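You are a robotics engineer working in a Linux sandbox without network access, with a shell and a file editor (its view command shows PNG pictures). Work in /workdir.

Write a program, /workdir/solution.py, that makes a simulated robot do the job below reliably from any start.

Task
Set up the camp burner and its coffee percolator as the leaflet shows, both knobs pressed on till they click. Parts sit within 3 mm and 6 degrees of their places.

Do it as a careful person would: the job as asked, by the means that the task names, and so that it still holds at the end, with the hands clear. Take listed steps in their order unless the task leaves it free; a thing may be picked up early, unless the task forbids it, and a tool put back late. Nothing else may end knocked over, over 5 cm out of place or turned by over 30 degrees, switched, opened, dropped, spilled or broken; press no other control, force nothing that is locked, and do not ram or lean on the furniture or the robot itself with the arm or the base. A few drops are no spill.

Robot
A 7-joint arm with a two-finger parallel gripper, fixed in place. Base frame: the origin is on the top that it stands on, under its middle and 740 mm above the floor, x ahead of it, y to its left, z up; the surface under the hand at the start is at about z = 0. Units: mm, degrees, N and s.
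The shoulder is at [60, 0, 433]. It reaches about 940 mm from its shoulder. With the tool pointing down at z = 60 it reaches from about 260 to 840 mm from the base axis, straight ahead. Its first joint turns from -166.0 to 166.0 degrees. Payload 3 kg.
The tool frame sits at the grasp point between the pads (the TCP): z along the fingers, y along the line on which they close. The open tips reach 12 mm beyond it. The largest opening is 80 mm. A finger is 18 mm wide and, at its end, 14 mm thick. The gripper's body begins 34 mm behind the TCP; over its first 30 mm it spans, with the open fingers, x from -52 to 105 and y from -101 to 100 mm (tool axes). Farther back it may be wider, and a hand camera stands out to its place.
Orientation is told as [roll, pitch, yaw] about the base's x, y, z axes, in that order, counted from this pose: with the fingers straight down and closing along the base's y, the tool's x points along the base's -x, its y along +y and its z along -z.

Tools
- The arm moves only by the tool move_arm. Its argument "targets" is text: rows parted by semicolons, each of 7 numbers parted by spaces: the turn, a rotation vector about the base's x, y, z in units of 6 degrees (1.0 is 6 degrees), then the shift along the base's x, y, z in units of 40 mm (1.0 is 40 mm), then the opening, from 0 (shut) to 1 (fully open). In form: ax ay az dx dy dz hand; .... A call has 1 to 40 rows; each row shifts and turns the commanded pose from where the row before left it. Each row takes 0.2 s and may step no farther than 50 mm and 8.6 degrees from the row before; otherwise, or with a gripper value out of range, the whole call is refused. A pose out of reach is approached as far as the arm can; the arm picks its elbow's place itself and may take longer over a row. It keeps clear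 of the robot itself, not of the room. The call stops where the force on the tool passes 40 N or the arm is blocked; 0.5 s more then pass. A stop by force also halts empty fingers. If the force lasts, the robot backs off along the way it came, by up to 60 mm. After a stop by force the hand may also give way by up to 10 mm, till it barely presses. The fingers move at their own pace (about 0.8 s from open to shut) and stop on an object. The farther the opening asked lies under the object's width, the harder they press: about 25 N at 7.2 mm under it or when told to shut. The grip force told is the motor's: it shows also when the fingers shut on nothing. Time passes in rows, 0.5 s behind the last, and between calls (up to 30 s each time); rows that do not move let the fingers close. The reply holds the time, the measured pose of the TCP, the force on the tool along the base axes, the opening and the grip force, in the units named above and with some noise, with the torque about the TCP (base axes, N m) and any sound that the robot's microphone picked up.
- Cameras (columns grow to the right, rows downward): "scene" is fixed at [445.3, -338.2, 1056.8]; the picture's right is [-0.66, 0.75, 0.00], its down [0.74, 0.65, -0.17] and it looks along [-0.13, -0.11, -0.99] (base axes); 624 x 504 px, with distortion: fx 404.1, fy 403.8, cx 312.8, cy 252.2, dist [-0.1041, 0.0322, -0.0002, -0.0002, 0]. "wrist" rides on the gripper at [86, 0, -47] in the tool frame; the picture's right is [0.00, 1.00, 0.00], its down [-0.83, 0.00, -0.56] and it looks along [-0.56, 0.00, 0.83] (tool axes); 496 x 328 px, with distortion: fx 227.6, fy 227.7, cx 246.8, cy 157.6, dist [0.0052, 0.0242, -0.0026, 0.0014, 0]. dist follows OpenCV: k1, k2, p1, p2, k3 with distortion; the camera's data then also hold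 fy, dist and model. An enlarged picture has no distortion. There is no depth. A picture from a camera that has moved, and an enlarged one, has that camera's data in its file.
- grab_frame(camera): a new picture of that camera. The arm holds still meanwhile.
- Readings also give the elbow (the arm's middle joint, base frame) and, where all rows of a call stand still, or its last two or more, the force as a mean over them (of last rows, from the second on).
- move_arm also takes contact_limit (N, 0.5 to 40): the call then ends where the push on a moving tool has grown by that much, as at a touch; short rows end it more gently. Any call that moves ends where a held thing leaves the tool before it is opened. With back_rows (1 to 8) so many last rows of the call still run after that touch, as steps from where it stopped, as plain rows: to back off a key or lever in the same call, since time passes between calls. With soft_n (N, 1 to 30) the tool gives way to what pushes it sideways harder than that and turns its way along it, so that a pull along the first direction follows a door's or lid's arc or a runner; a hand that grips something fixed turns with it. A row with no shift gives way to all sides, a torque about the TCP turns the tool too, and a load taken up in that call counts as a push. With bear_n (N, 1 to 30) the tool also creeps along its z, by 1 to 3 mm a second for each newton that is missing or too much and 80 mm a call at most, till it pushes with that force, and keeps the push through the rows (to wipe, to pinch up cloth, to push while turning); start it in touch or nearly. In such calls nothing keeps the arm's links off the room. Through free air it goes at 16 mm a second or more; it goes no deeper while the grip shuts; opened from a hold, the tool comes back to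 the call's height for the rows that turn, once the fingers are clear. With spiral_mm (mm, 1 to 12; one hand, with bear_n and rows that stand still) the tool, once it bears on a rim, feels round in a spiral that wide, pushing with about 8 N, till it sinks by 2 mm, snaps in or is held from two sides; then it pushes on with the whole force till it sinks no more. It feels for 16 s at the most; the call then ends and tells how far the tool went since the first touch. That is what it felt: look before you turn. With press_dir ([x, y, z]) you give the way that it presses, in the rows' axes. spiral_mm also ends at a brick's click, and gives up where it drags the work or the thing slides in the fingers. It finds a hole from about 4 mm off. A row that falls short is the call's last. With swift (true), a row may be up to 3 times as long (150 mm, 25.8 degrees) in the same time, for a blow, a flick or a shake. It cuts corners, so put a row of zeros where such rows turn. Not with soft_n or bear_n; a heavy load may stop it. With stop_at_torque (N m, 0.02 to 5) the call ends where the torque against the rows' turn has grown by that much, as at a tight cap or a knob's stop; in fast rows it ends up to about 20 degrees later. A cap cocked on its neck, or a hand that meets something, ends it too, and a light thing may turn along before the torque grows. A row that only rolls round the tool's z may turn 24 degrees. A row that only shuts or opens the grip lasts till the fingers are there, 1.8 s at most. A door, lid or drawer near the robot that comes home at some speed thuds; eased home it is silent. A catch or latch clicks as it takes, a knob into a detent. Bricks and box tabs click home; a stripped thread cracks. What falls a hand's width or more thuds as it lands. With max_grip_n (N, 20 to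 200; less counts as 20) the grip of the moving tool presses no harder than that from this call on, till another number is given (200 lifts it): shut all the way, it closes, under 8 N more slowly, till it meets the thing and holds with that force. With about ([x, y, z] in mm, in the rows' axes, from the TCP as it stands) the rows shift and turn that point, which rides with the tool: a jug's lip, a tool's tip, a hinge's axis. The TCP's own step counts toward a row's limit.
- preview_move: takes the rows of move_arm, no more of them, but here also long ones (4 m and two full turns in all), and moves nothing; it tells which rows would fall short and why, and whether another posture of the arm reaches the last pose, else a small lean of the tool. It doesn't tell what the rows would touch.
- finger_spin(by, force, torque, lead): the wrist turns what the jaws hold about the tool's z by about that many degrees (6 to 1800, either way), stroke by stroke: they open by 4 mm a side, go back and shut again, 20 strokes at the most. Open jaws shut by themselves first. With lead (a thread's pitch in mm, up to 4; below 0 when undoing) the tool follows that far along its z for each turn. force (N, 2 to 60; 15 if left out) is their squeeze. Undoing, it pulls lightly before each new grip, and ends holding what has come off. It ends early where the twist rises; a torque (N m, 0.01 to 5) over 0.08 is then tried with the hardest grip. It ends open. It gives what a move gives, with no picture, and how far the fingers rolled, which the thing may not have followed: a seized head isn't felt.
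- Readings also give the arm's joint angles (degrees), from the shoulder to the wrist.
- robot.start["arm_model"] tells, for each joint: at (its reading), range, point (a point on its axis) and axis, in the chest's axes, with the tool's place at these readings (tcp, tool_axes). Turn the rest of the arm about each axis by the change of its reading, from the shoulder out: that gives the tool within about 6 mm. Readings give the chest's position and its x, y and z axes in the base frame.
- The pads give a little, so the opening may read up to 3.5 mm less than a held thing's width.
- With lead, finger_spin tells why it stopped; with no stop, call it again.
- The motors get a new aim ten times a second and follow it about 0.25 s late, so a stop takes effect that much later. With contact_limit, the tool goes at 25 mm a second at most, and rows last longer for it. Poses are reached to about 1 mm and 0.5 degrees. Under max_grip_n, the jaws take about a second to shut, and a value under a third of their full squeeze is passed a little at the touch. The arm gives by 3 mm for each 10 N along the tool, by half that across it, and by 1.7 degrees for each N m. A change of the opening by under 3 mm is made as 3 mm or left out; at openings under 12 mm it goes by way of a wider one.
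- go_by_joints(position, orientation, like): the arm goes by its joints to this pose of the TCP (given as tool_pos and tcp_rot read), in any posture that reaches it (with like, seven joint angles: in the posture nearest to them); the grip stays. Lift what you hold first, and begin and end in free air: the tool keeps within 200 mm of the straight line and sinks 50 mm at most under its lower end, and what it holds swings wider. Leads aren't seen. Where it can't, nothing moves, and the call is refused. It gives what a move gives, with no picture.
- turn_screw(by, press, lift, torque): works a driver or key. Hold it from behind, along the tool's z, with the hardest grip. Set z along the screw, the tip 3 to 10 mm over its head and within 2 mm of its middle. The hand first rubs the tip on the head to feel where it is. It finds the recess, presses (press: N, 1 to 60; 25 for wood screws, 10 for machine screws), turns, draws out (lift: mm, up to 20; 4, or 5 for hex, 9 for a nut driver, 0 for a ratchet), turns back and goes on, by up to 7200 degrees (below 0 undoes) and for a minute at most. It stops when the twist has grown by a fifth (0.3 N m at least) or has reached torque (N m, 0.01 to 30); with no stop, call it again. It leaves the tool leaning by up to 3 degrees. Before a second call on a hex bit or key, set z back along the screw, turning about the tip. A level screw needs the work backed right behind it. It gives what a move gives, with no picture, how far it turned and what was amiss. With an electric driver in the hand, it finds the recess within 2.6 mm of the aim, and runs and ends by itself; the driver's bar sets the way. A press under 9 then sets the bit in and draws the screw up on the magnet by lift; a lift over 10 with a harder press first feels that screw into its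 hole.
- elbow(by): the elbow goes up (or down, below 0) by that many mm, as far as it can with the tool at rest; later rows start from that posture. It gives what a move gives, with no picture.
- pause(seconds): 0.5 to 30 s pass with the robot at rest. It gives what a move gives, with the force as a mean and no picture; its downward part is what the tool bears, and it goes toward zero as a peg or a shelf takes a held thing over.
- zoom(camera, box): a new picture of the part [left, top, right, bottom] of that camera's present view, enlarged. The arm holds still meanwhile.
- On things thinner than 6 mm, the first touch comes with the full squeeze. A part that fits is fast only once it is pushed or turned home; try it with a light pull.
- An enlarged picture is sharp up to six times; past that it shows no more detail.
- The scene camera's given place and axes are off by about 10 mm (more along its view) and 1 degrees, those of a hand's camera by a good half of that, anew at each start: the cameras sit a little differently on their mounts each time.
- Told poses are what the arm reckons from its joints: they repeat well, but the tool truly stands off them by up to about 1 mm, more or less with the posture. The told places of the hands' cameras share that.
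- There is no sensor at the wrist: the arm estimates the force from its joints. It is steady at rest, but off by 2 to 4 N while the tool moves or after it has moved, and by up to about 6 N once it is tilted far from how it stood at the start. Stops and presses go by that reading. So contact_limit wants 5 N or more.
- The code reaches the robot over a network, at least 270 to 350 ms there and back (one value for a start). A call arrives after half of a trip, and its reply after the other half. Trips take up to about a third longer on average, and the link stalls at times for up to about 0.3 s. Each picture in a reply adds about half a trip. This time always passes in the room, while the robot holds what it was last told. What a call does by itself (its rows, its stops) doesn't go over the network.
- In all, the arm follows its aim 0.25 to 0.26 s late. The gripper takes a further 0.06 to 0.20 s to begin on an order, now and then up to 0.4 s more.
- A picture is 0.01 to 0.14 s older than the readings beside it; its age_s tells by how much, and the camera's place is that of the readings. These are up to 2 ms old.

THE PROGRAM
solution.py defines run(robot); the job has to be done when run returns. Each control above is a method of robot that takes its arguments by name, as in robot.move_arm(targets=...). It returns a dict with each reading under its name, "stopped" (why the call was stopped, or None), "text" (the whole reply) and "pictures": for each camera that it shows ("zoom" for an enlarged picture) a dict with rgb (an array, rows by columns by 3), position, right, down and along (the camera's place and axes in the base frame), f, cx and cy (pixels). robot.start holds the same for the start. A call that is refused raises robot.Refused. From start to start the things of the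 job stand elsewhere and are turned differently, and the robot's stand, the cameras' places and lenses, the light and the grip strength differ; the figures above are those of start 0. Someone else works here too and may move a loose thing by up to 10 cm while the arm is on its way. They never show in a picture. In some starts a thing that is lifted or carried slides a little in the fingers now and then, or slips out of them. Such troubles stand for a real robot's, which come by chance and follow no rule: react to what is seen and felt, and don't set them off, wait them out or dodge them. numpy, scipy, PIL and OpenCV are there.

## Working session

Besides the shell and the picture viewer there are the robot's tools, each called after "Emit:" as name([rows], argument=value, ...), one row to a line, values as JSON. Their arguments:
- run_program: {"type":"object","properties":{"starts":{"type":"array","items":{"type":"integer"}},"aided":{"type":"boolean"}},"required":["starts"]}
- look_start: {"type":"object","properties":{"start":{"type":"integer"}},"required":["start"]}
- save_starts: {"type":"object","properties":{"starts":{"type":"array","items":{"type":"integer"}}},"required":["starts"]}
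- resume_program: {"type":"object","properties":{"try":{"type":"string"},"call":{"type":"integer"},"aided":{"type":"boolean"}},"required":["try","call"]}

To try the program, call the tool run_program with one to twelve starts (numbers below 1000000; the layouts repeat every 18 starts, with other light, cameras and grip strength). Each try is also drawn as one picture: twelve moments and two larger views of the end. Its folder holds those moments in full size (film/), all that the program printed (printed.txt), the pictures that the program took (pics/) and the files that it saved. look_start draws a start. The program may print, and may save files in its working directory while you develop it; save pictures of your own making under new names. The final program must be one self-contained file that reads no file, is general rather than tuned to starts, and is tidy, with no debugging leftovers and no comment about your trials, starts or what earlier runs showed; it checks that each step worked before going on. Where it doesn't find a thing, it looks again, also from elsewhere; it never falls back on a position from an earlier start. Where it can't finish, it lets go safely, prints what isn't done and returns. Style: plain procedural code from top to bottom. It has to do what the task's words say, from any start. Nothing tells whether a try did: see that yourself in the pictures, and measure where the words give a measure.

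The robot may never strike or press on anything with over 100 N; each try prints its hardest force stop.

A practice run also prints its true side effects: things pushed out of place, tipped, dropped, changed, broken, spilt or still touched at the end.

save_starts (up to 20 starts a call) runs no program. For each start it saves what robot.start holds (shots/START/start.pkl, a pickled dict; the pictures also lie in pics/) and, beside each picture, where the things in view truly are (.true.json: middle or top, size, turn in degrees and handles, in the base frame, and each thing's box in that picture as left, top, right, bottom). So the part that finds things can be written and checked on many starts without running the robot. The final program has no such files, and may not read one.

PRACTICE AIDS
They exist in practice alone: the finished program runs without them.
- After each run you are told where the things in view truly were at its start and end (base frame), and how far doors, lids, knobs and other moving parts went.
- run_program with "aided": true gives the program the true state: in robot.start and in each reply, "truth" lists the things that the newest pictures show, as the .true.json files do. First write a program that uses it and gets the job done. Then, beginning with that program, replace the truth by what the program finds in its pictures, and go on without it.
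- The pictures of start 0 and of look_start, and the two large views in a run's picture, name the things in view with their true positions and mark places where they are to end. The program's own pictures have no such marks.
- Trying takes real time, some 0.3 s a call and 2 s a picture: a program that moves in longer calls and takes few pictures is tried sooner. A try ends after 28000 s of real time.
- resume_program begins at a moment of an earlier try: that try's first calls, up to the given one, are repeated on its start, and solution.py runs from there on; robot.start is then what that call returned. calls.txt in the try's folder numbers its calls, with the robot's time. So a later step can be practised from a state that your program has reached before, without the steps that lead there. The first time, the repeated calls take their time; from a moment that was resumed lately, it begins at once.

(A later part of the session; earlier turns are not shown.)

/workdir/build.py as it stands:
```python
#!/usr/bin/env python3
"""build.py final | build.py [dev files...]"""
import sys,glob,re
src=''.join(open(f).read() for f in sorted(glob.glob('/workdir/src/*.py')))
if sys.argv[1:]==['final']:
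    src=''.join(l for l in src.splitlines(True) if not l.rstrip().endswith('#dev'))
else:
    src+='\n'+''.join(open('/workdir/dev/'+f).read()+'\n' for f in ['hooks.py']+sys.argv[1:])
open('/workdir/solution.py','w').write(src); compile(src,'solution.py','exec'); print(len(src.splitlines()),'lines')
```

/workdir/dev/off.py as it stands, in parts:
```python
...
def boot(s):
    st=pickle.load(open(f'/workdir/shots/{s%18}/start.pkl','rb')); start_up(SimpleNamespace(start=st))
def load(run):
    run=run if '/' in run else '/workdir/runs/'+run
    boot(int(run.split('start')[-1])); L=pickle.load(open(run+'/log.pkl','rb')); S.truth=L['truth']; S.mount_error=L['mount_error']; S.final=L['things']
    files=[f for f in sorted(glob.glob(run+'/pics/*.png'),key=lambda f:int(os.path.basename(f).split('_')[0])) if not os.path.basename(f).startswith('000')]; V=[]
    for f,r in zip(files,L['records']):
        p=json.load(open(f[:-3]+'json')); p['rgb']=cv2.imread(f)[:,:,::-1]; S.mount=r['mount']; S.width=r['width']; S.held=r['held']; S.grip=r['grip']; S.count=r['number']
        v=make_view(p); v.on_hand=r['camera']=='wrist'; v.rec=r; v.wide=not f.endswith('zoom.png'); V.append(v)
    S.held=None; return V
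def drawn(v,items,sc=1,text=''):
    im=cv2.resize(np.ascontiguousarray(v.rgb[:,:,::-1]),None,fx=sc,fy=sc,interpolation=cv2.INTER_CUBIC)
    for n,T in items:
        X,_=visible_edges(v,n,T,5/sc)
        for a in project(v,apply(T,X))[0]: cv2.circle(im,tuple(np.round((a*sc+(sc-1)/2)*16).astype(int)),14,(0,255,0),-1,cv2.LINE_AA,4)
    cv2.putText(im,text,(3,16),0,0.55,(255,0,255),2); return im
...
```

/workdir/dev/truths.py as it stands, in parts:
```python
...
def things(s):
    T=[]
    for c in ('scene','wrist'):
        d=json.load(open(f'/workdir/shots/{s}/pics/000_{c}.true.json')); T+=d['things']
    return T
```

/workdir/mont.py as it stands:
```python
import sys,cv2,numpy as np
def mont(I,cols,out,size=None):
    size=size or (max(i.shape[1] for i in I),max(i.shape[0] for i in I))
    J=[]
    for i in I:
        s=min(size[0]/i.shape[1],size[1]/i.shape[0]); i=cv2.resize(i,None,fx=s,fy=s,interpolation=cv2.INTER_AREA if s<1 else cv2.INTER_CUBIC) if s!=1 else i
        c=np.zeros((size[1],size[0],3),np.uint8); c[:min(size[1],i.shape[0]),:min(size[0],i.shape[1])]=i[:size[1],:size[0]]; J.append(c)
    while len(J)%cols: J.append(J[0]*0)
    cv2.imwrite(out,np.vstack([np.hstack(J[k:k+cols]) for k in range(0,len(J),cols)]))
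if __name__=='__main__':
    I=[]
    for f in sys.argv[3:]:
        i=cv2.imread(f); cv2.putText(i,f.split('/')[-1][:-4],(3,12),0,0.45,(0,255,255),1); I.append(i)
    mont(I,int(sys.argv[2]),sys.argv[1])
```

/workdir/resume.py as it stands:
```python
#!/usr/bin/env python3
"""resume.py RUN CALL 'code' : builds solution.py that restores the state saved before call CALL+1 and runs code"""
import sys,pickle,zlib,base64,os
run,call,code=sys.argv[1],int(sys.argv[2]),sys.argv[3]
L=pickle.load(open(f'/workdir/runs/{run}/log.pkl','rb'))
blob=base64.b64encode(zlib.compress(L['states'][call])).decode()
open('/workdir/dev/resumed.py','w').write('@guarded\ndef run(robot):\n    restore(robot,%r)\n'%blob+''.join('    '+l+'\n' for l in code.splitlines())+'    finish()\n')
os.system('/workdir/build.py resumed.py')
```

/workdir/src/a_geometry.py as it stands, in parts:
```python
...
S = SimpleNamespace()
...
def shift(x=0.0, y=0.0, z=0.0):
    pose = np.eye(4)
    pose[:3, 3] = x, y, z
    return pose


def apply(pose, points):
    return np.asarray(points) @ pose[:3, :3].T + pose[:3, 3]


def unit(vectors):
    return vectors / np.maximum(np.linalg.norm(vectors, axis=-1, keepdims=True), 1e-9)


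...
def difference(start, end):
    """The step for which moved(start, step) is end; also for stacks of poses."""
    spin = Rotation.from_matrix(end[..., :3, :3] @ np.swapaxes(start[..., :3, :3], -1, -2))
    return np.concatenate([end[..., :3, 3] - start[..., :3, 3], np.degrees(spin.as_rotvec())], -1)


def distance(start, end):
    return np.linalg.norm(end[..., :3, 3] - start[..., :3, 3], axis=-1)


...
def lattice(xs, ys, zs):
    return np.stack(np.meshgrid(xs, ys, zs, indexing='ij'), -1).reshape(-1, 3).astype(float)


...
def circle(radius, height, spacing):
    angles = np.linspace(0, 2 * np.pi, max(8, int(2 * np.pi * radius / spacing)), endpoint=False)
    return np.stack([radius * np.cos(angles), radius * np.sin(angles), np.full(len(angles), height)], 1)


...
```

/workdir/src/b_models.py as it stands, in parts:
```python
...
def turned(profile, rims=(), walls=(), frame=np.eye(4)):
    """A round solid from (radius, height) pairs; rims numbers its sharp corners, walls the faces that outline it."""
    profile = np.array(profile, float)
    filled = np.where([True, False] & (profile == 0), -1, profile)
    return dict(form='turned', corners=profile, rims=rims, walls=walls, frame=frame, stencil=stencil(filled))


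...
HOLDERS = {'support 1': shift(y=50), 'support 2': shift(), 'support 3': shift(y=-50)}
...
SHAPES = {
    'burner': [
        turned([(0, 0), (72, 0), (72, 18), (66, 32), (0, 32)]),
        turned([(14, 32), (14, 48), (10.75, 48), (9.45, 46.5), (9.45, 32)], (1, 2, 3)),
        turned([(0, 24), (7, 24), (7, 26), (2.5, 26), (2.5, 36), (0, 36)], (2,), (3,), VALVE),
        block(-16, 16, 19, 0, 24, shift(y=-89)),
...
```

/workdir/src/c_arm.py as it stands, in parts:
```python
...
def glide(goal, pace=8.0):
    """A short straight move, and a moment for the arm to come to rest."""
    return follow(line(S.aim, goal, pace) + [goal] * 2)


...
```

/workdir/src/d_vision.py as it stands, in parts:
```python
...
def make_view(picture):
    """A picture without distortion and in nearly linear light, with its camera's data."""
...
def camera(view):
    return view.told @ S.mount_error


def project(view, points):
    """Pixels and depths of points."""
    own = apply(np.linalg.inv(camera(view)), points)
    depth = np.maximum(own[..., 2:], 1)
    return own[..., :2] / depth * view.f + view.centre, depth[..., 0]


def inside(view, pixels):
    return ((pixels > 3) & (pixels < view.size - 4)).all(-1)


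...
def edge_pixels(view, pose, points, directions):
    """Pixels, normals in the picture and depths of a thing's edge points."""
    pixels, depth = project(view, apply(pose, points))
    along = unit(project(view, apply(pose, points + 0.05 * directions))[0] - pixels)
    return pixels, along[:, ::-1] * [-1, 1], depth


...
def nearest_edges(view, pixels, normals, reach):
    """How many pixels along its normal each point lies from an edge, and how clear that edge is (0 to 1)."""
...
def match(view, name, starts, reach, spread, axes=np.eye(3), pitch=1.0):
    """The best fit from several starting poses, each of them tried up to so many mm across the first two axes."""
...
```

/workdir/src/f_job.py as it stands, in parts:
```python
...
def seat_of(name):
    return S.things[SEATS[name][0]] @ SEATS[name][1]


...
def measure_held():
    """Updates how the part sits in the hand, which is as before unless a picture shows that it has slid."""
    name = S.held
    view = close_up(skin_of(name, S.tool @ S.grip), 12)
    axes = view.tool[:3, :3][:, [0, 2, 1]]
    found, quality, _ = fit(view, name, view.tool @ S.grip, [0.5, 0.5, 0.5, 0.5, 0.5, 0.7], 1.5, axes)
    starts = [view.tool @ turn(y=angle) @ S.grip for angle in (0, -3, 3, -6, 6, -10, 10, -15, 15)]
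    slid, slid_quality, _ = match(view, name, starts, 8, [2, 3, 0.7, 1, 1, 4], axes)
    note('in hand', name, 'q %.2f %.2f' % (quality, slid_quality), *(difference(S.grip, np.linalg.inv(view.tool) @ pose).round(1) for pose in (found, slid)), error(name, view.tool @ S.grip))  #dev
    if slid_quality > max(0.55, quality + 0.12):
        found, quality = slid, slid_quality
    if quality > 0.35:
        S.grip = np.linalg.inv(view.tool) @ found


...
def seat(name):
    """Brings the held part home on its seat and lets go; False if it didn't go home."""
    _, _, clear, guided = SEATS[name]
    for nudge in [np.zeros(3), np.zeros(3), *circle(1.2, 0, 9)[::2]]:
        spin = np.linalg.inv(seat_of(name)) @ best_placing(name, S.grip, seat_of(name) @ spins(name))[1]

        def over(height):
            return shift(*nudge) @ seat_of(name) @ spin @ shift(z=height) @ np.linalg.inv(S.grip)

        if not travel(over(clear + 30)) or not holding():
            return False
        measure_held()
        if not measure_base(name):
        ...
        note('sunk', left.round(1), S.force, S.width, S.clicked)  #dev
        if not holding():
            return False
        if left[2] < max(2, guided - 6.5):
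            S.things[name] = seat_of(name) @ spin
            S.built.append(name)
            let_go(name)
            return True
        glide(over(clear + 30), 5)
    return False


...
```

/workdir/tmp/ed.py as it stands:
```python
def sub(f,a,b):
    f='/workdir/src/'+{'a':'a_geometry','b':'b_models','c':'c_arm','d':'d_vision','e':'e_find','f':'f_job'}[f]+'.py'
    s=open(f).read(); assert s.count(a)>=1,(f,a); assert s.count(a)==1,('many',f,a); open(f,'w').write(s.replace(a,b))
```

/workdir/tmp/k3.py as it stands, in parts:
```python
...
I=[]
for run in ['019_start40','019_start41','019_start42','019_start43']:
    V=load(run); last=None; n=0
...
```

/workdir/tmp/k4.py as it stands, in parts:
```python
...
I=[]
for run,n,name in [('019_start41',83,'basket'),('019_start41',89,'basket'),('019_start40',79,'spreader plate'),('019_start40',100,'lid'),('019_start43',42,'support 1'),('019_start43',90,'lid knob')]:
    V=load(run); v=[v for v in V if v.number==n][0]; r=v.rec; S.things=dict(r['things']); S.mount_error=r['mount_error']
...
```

View /workdir/start0/pics/000_scene.png

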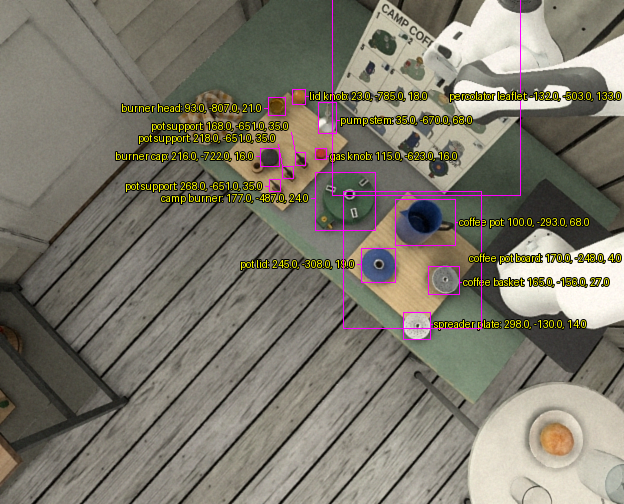

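```bash
cd /workdir && ls runs/019_start40/pics | tail -24 | grep png; tail -32 runs/019_start40/log.txt | cut -c1-150; tail -30 runs/019_start40/printed.txt | cut -c1-200
```

```text
327_zoom.png
330_zoom.png
338_zoom.png
339_zoom.png
346_zoom.png
348_wrist.png
349_zoom.png
352_zoom.png
360_zoom.png
361_zoom.png
375_zoom.png
377_scene.png
 654.6  875 c310 p106   < move_arm [582.0, -512.9, 37.2] [-0.4, 1.4, 0.5] 47.7 stops so far: 1, the hardest at 40 N
 656.4  877 c311 p106   < move_arm [582.6, -513.8, 20.8] [-1.4, 1.1, 0.7] 47.7 stops so far: 1, the hardest at 40 N
 656.4  877 c311 p106 down [-0.2  0.4 -0.   0.1  0.1 -0.1]
 658.2  879 c312 p106   < move_arm [582.7, -514.2, 21.1] [-1.6, 2.1, 2.7] 35.1 stops so far: 1, the hardest at 40 N
 658.2  879 c312 p106 shut 35.1
 660.6  883 c313 p106   < move_arm [582.7, -513.5, 55.0] [-0.8, 0.4, -0.5] 35.1 stops so far: 1, the hardest at 40 N
 660.6  883 c313 p106 lifted 35.1
 660.6  883 c313 p106 travel [ 444. -227.  257.] 24
 666.3  892 c314 p106   < move_arm [442.9, -226.4, 256.2] [0.3, 0.4, 0.2] 35.1 stops so far: 1, the hardest at 40 N
 666.3  893 c315 p107 in hand lid knob q 0.60 0.70 [ 0.4 -0.1  0.4  0.2 -0.1 -0. ] [ 1.6  0.3 -0.7  0.2 -0.5  0. ] err [1.5 0.5 0.2] tilt 1/1
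 666.3  894 c316 p108 target lid q 0.82 [ 0.6 -0.1  0.1 -0.1 -0.   0. ]
 668.9  897 c317 p108   < move_arm [444.4, -226.2, 248.6] [0.8, 0.7, 0.7] 35.1 stops so far: 1, the hardest at 40 N
 670.4  899 c318 p108   < move_arm [444.7, -226.3, 240.3] [0.3, 1.9, 1.8] 35.1 stops so far: 1, the hardest at 40 N
 671.8  901 c319 p108   < move_arm [445.5, -226.5, 230.7] [-1.3, 0.6, 1.7] 35.1 stops so far: 1, the hardest at 40 N
 671.8  901 c319 p108 entry [ 0.6 -0.  -0.3  0.3  0.1 -0.1]
 673.6  905 c320 p108   < move_arm [445.2, -227.6, 215.9] [0.2, 2.5, 4.2] 35.1 stops so far: 1, the hardest at 40 N
 673.6  905 c320 p108 sunk [ 0.4 -1.1 -0.1 -0.3  0.2 -0.1] [0.2 2.5 4.2] 35.1 False
 675.3  910 c321 p108   < move_arm [445.2, -227.5, 216.0] [1.2, 1.8, 0.2] 48.1 stops so far: 1, the hardest at 40 N
 678.1  912 c322 p108   < move_arm [444.5, -226.9, 259.0] [1.9, 2.3, 0.8] 48.1 stops so far: 1, the hardest at 40 N
 678.1  912 c322 p108 travel [ 445. -227.  265.] 3
 679.6  914 c323 p108   < move_arm [444.2, -226.6, 264.5] [0.4, 0.9, -1.1] 0.0 stops so far: 1, the hardest at 40 N
 681.2  915 c324 p108   < move_arm [444.8, -226.2, 248.4] [0.0, 0.6, 2.1] 0.0 stops so far: 1, the hardest at 40 N
 683.0  919 c325 p108   < move_arm [445.5, -226.6, 241.3] [-0.3, 0.3, 2.0] 0.0 stops so far: 1, the hardest at 40 N row 5: touch
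 683.0  919 c325 p108 pressed 12 [ 0.8 -0.1  1.2  0.3  0.1  0. ] [-0.3  0.3  2. ] False
 684.5  923 c326 p108   < move_arm [444.4, -226.1, 243.3] [-2.1, 0.9, 1.6] 0.0 stops so far: 1, the hardest at 40 N
 686.2  928 c327 p108   < move_arm [445.0, -226.9, 240.5] [0.4, 1.6, 1.6] 0.0 heard: snap stops so far: 1, the hardest at 40 N row 5: touch
 686.2  928 c327 p108 pressed 20 [ 0.3 -0.4  0.4 -0.2  0.3 -0.1] [0.4 1.6 1.6] True
 687.8  932 c328 p108   < move_arm [443.7, -226.2, 243.2] [1.3, 2.2, 0.3] 0.0 stops so far: 1, the hardest at 40 N
 690.5  934 c329 p108   < move_arm [444.0, -226.7, 283.8] [-0.2, 0.9, -1.0] 0.0 stops so far: 1, the hardest at 40 N
 690.5  935 c330 p109 check lid knob q 0.56 0.62 [-0.2 -0.7  0.1  0.  -0.  -0. ] [-0.7 -1.1  0.9 -1.3  0.   0. ] err [0.6 1.5 0.1] tilt 0/0
 694.6  937 c331 p109   < move_arm [443.6, -226.5, 343.8] [-0.5, 0.8, -0.8] 0.0 stops so far: 1, the hardest at 40 N
 694.6  938 c332 p110 END
```

```bash
cd /workdir && python3 mont.py tmp/m.png 3 runs/019_start40/pics/327_zoom.png runs/019_start40/pics/338_zoom.png runs/019_start40/pics/339_zoom.png runs/019_start40/pics/360_zoom.png runs/019_start40/pics/361_zoom.png runs/019_start40/pics/375_zoom.png; cat runs/019_start40/printed.txt | tail -30 | cut -c1-250
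```

```text
(no output)
```

View /workdir/runs/019_start40/film.png

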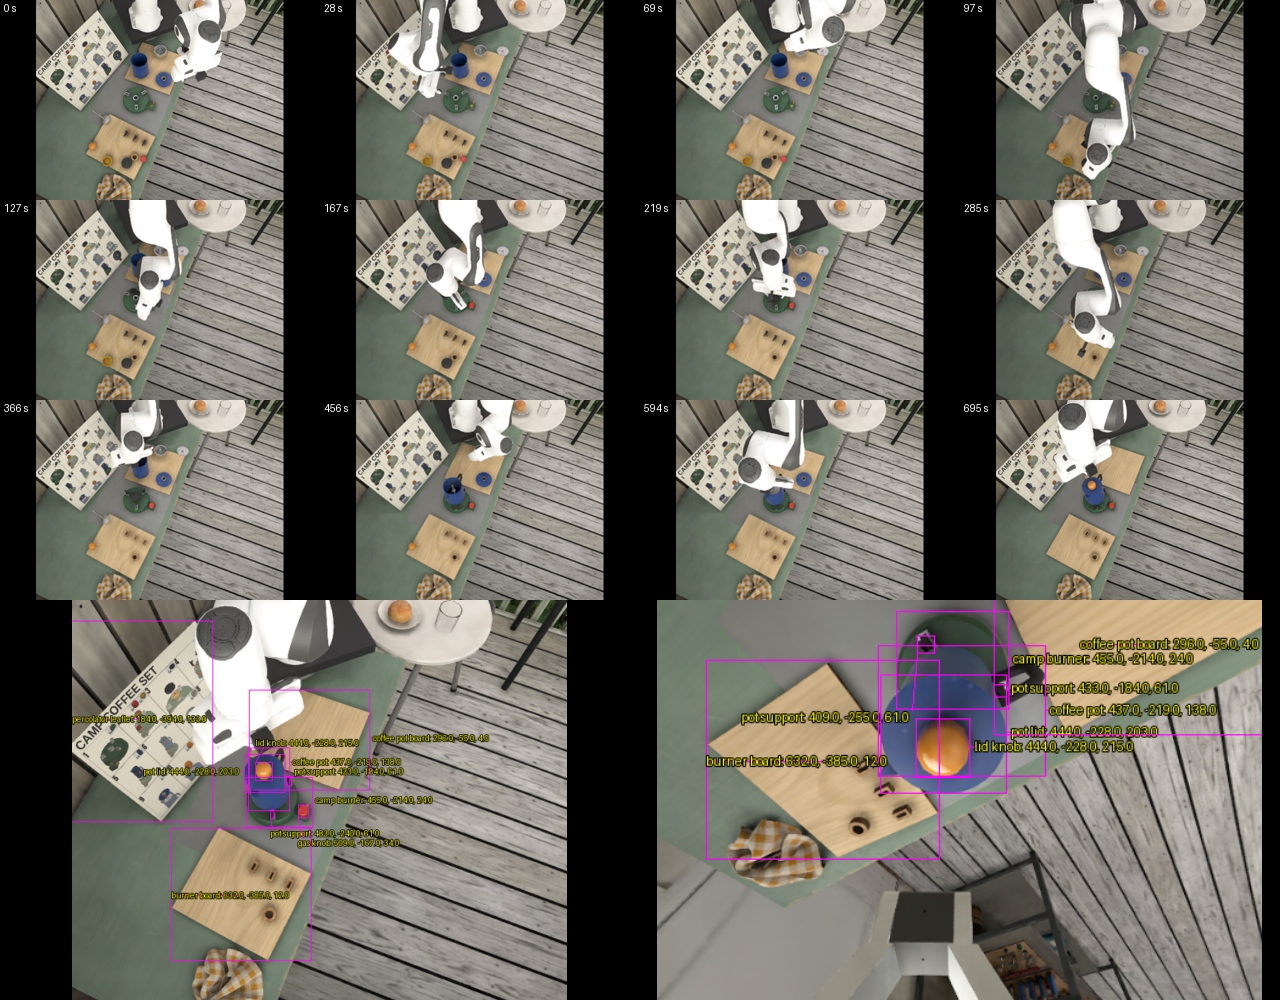

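```bash
cd /workdir && cat > tmp/e1.py <<'EOF'
exec(open('/workdir/tmp/ed.py').read())
sub('f','''    """Updates how the part sits in the hand, which is as before unless a picture shows that it has slid."""
    name = S.held
''','''    """Updates how the part sits in the hand, which is as before unless a picture shows that it has slid.

    A support shows only its edge, so a slide of it has to be felt instead.
    """
    name = S.held
''')
sub('f',"    if slid_quality > max(0.55, quality + 0.12):","    if slid_quality > max(0.55, quality + 0.12) and name not in HOLDERS:")
sub('f','''    for nudge in [np.zeros(3), np.zeros(3), *circle(1.2, 0, 9)[::2]]:
''','''    nudges = lattice([2.5, -2.5, 5, -5], [0], [0]) if name in HOLDERS else circle(1.2, 0, 9)[::2]
    for nudge in [np.zeros(3), np.zeros(3), *nudges]:
''')
sub('f',"return shift(*nudge) @ seat_of(name) @ spin @ shift(z=height) @ np.linalg.inv(S.grip)","return seat_of(name) @ shift(*nudge) @ spin @ shift(z=height) @ np.linalg.inv(S.grip)")
sub('f','''        glide(over(clear + 30), 5)
    return False
''','''        if name in HOLDERS and 1.5 < left[2] - guided < 15:
            S.grip = S.grip @ shift(z=guided - left[2])
        glide(over(clear + 30), 5)
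    return False
''')
EOF
python3 tmp/e1.py; tail -3 runs/019_start40/calls.txt
./resume.py 019_start40 331 '
S.opening=0.0
b=S.things["burner"]
note("burner",error("burner",b),"pot",error("pot",S.things["pot"]))
for a in range(0,360,60):
    toward=(b@turn(z=a))[:3,0]*0.8+[0,0,-0.7]
    tools = np.array([turn(z=yaw) @ DOWN @ turn(y=pitch) for yaw in range(0, 360, 15) for pitch in (10,-2,-12,-20)])
    cameras = tools @ S.mount
    target=apply(b,(0,0,80))
    tools[:, :3, 3] = target - 270 * cameras[:, :3, 2] - cameras[:, :3, 3]
    costs = 8 * np.linalg.norm(cameras[:, :3, 2] - unit(np.array(toward, float)), axis=1)
    if any(travel(tool) for tool in choose(tools, costs)[:3]):
        v=close_up(np.vstack([skin_of("burner",b),skin_of("pot",S.things["pot"])]),8)
        note("view",a,camera(v)[:3,2].round(2))
'
```

```text
330 690.8 s zoom
331 694.6 s move_arm
332 694.9 s grab_frame
1559 lines
```

Emit:
resume_program(try="019_start40", call=331, aided=true)

```text
start 40: the program ran to its end; ended at 730 s after 14 calls; force stops 1, the hardest at 40 N; side effects: none; picture: runs/020_start40/film.png
truly, at the start (base frame, mm): camp burner middle [455.0, -215.0, 24.0], turned 131.0 degrees; burner head middle [681.0, -468.0, 21.0], turned 89.0 degrees; burner cap middle [725.0, -388.0, 16.0], turned 148.0 degrees; pot support middle [671.0, -277.0, 35.0], turned 130.0 degrees; pot support middle [633.0, -309.0, 35.0], turned 130.0 degrees; pot support middle [595.0, -341.0, 35.0], turned 130.0 degrees; coffee pot middle [278.0, -137.0, 68.0], turned 165.0 degrees; pump stem middle [462.0, -426.0, 64.0], turned 49.0 degrees; coffee basket middle [227.0, 6.0, 27.0], turned 135.0 degrees; spreader plate middle [260.0, 138.0, 10.0], turned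 -155.0 degrees; pot lid middle [391.0, -45.0, 19.0], turned 135.0 degrees; gas knob middle [737.0, -307.0, 16.0], turned 30.0 degrees; lid knob middle [582.0, -515.0, 21.0], turned -9.0 degrees; coffee pot board middle [296.0, -55.0, 4.0], turned 135.0 degrees
truly, at the end (base frame, mm): camp burner middle [455.0, -214.0, 24.0], turned 132.0 degrees; pot support middle [433.0, -184.0, 61.0], turned 101.0 degrees; pot support middle [483.0, -240.0, 61.0], turned -19.0 degrees; pot support middle [409.0, -255.0, 61.0], turned -139.0 degrees; coffee pot middle [437.0, -219.0, 138.0], turned 131.0 degrees; pot lid middle [444.0, -228.0, 203.0], turned 116.0 degrees; gas knob middle [509.0, -167.0, 34.0], turned 42.0 degrees; lid knob middle [444.0, -228.0, 215.0], turned -42.0 degrees; percolator leaflet middle [184.0, -394.0, 133.0], turned 122.0 degrees; burner board middle [632.0, -385.0, 12.0], turned 130.0 degrees; coffee pot board middle [296.0, -55.0, 4.0], turned 135.0 degrees
```

```bash
cd /workdir && grep -v '  <' runs/020_start40/log.txt | cut -c1-170; python3 mont.py tmp/m.png 3 $(ls runs/020_start40/pics/*zoom.png | tail -6)
```

```text
 694.6  676 c331 p109 burner err [ 3.  -0.7  0.1] tilt 0/0 yaw -1 pot err [0.6 0.5 0.1] tilt 0/0 yaw -0
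 694.6  676 c331 p109 travel [ 516. -298.  239.] 23
 700.1  681 c333 p110 view 0 [-0.5   0.51 -0.7 ]
 700.1  682 c333 p110 travel [ 567. -226.  223.] 11
 703.8  684 c335 p111 view 60 [-0.81  0.01 -0.59]
 703.8  684 c335 p111 travel [ 463. -157.  254.] 47
 715.4  693 c338 p112 view 120 [-0.15 -0.56 -0.81]
 715.4  693 c338 p112 travel [ 358. -140.  223.] 14
 719.6  697 c340 p113 view 180 [ 0.57 -0.57 -0.59]
 719.6  697 c340 p113 travel [ 347. -253.  239.] 15
 724.1  700 c342 p114 view 240 [ 0.69  0.19 -0.7 ]
 724.1  700 c342 p114 travel [ 419. -324.  239.] 15
 728.5  704 c344 p115 view 300 [ 0.19  0.69 -0.7 ]
 728.5  705 c345 p116 END
```

View /workdir/tmp/m.png

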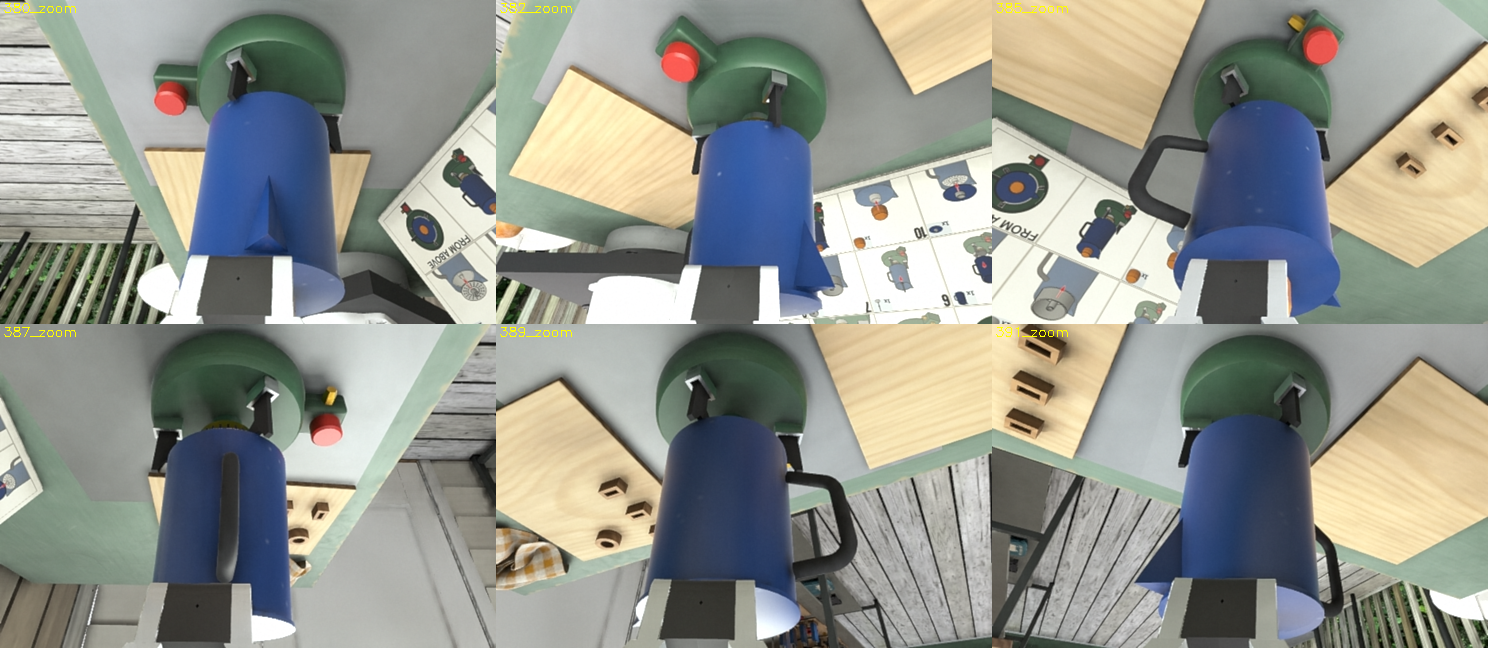

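```bash
cd /workdir && cat > tmp/c1.py <<'EOF'
exec(open('/workdir/dev/off.py').read())
L=pickle.load(open('runs/020_start40/log.pkl','rb'))
boot(40); S.mount_error=L['mount_error']; S.truth=L['truth']
files=sorted(glob.glob('runs/020_start40/pics/*zoom.png'))[-6:]
recs=[r for r in L['records'] if r['camera']=='wrist'][-6:]
ims=[]
if len(sys.argv)>1:
    SHAPES['burner'][0]=turned([(0, 0), (float(sys.argv[1]), 0), (float(sys.argv[1]), 18), (66, 32), (0, 32)],(1,),(1,))
for f,r in zip(files,recs):
    p=json.load(open(f[:-3]+'json')); p['rgb']=cv2.imread(f)[:,:,::-1]; S.mount=r['mount']; S.width=r['width']; S.held=None
    v=make_view(p); S.things=dict(r['things']); S.built=r['built']; S.fresh=r['truth']
    b,qb,_=match(v,'burner',[S.things['burner']],5,[2,2,.3,.1,.1,1])
    pot,qp,_=match(v,'pot',[S.things['pot']],3,[2,2,.3,.1,.1,2])
    print('qb %.2f qp %.2f'%(qb,qp),b[:3,3].round(1),pot[:3,3].round(1),'rel',difference(b@shift(z=78),pot).round(1))
    ims.append(drawn(v,[('burner',b),('pot',pot)],1))
cv2.imwrite('tmp/m.png',np.vstack([np.hstack(ims[:3]),np.hstack(ims[3:])]))
EOF
python3 tmp/c1.py; python3 tmp/c1.py 72
```

```text
qb 0.77 qp 0.86 [ 442.5 -225.     0.1] [ 444.  -226.2   78.1] rel [ 1.4 -1.2  0.   0.   0.  -0.6]
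qb 0.74 qp 0.80 [ 441.4 -224.7    0.1] [ 442.7 -226.5   78.1] rel [ 1.2 -1.8  0.  -0.   0.   0.1]
qb 0.74 qp 0.81 [ 440.7 -225.4    0.1] [ 444.3 -227.3   78.1] rel [ 3.5 -1.9  0.  -0.  -0.  -0.1]
qb 0.83 qp 0.82 [ 441.1 -225.8    0.1] [ 444.6 -228.    78.1] rel [ 3.3 -2.2  0.   0.  -0.  -0.4]
qb 0.89 qp 0.76 [ 441.4 -225.6    0.1] [ 444.4 -226.5   78.1] rel [ 2.9 -0.9  0.  -0.  -0.   0.2]
qb 0.92 qp 0.79 [ 442.2 -225.5    0.1] [ 444.6 -226.1   78.1] rel [ 2.3 -0.7  0.   0.  -0.   0.1]
qb 0.78 qp 0.86 [ 441.5 -224.2    0.1] [ 444.  -226.2   78.1] rel [ 2.5 -1.9  0.   0.   0.  -0.3]
qb 0.72 qp 0.80 [ 440.7 -224.6    0.1] [ 442.7 -226.5   78.1] rel [ 1.9 -2.   0.  -0.   0.   0.1]
qb 0.76 qp 0.81 [ 439.9 -222.6    0.1] [ 444.3 -227.3   78.1] rel [ 4.3 -4.6  0.  -0.  -0.   0.1]
qb 0.55 qp 0.82 [ 441.2 -225.8    0.1] [ 444.6 -228.    78.1] rel [ 3.3 -2.2  0.   0.  -0.  -0.4]
qb 0.63 qp 0.76 [ 441.7 -225.2    0.1] [ 444.4 -226.5   78.1] rel [ 2.6 -1.3  0.1 -0.  -0.   0.1]
qb 0.83 qp 0.79 [ 442.3 -224.6    0. ] [ 444.6 -226.1   78.1] rel [ 2.2 -1.5  0.  -0.  -0.  -0. ]
```

View /workdir/tmp/m.png

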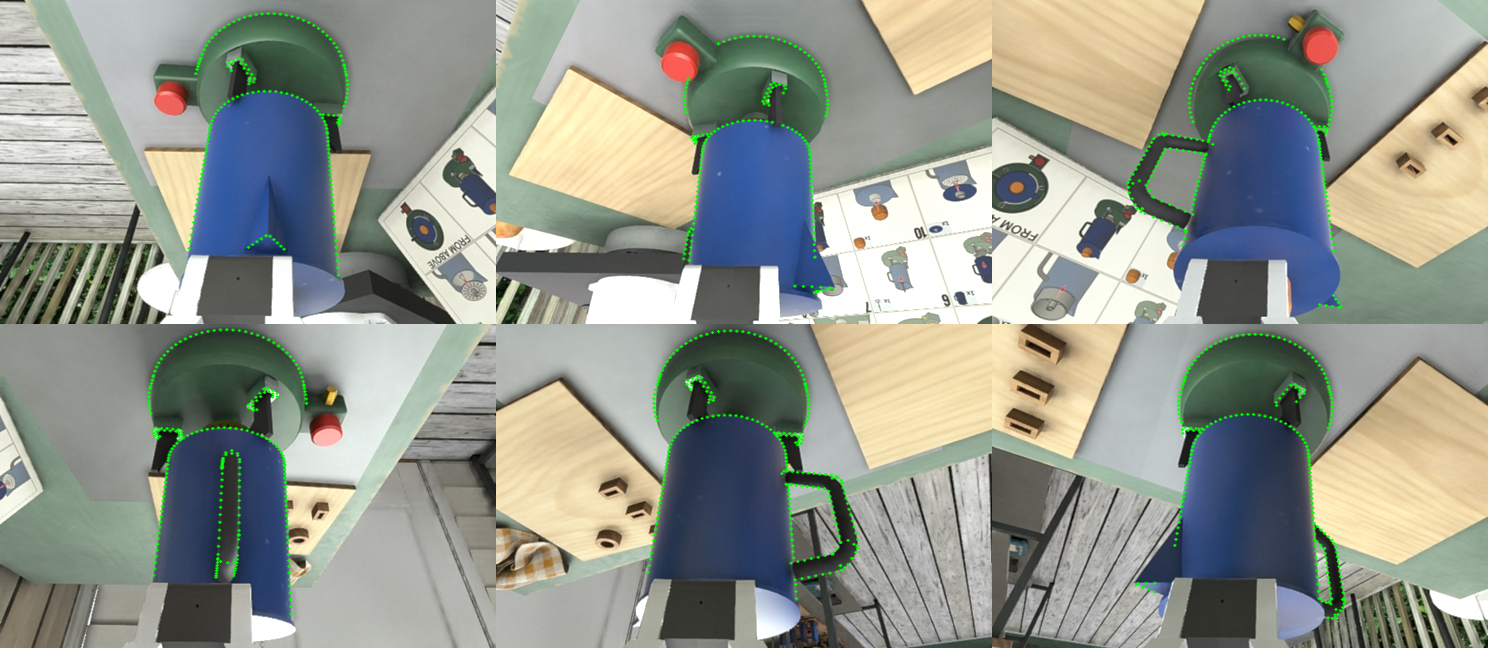

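```bash
cd /workdir && cat > tmp/c2.py <<'EOF'
exec(open('/workdir/dev/off.py').read())
# radial edge offset of the burner's foot, in views where the burner's pose is well fixed by ring+slots
out=[]; ims=[]
for run in ['019_start40','019_start43','019_start42','019_start41']:
    V=load(run)
    for v in V[:14]:
        if v.wide or not v.on_hand: continue
        S.things={k:p for k,p in v.rec['things'].items() if k in('stand','robot')}
        fin=[w for w in V if 'leaflet' in w.rec['things']][0].rec['things']['burner']
        d=distance(camera(v),fin)
        if d>330: continue
        b,q,_=match(v,'burner',[fin],3,[2,2,.3,.1,.1,1])
        if q<.6: continue
        S.things['burner']=b
        eye=apply(np.linalg.inv(b),camera(v)[:3,3])
        ring=circle(70.5,0,5); al=unit(np.cross([0,0,1],ring))
        pix,n,dep=edge_pixels(v,b,ring,al)
        sgn=np.sign(((project(v,apply(b,ring*1.01))[0]-pix)*n).sum(1))
        ok=inside(v,pix)&(np.hypot(ring[:,0],ring[:,1]+70)>30)
        off,cl=nearest_edges(v,pix,n,6)
        permm=np.abs(((project(v,apply(b,ring*(71.5/70.5)))[0]-pix)*n).sum(1))
        s=eye-ring; slope=(s*unit(ring)).sum(1)/s[:,2]
        for k in np.flatnonzero(ok&(cl>.9)): out.append((slope[k],70.5+off[k]*sgn[k]/permm[k]))
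        if len(ims)<2: ims.append(drawn(v,[('burner',b)],1.5))
out=np.array(out)
for a in np.arange(-.5,.8,.1):
    m=(out[:,0]>a)&(out[:,0]<a+.1)
    if m.sum()>3: print('%.2f'%(a+.05),m.sum(),np.percentile(out[m,1],[25,50,75]).round(2))
cv2.imwrite('tmp/m.png',np.hstack(ims))
EOF
python3 tmp/c2.py
```

```text
-0.35 26 [69.85 75.12 75.66]
-0.25 450 [72.67 73.52 74.42]
-0.15 71 [70.14 71.24 71.92]
-0.05 49 [71.65 71.81 72.02]
```

View /workdir/tmp/m.png

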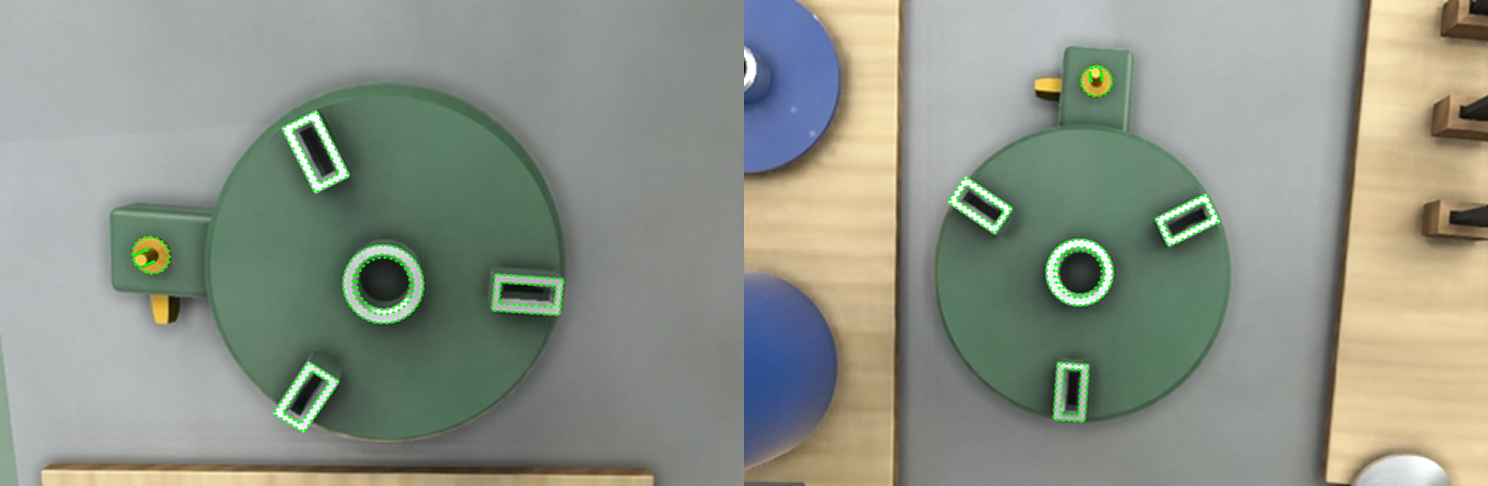

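```bash
cd /workdir && cat > tmp/c3.py <<'EOF'
exec(open('/workdir/dev/off.py').read())
L=pickle.load(open('runs/020_start40/log.pkl','rb'))
boot(40); S.mount_error=L['mount_error']; S.truth=L['truth']
files=sorted(glob.glob('runs/020_start40/pics/*zoom.png'))[-6:]
recs=[r for r in L['records'] if r['camera']=='wrist'][-6:]
out=[]
for f,r in zip(files,recs):
    p=json.load(open(f[:-3]+'json')); p['rgb']=cv2.imread(f)[:,:,::-1]; S.mount=r['mount']; S.width=r['width']; S.held=None
    v=make_view(p); S.things=dict(r['things']); S.built=r['built']; S.fresh=r['truth']
    b=S.things['burner'].copy(); b[:3,3]=(441.55,-225.4,0.1); S.things['burner']=b
    eye=apply(np.linalg.inv(b),camera(v)[:3,3])
    ring=circle(71.5,0,4); al=unit(np.cross([0,0,1],ring))
    pix,n,dep=edge_pixels(v,b,ring,al)
    d=((project(v,apply(b,ring*(72.5/71.5)))[0]-pix)*n).sum(1)
    s=eye-ring; slope=(s*unit(ring)).sum(1)/s[:,2]
    ok=inside(v,pix)&(np.hypot(ring[:,0],ring[:,1]+70)>35)
    off,cl=nearest_edges(v,pix,n,5)
    for k in np.flatnonzero(ok&(cl>.9)): out.append((slope[k],71.5+off[k]/d[k]))
out=np.array(out)
for a in np.arange(-.5,1.2,.1):
    m=(out[:,0]>a)&(out[:,0]<a+.1)
    if m.sum()>3: print('%.2f'%(a+.05),m.sum(),np.percentile(out[m,1],[25,50,75]).round(2))
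im=cv2.imread(files[4]); cv2.imwrite('tmp/m.png',cv2.resize(im[:170,120:380],None,fx=4,fy=4,interpolation=cv2.INTER_CUBIC))
EOF
python3 tmp/c3.py
```

```text
-0.45 11 [73.65 76.64 77.41]
-0.35 27 [73.04 75.03 76.2 ]
-0.25 24 [72.69 73.45 73.83]
-0.15 27 [71.47 72.08 72.59]
-0.05 26 [70.55 71.18 71.5 ]
0.05 24 [70.34 71.09 71.53]
0.15 32 [70.95 71.45 71.93]
0.25 39 [71.33 71.65 72.55]
0.35 40 [70.96 71.36 71.83]
0.45 50 [70.84 70.99 73.08]
0.55 26 [70.76 73.22 73.95]
0.65 4 [70.77 70.81 70.85]
```

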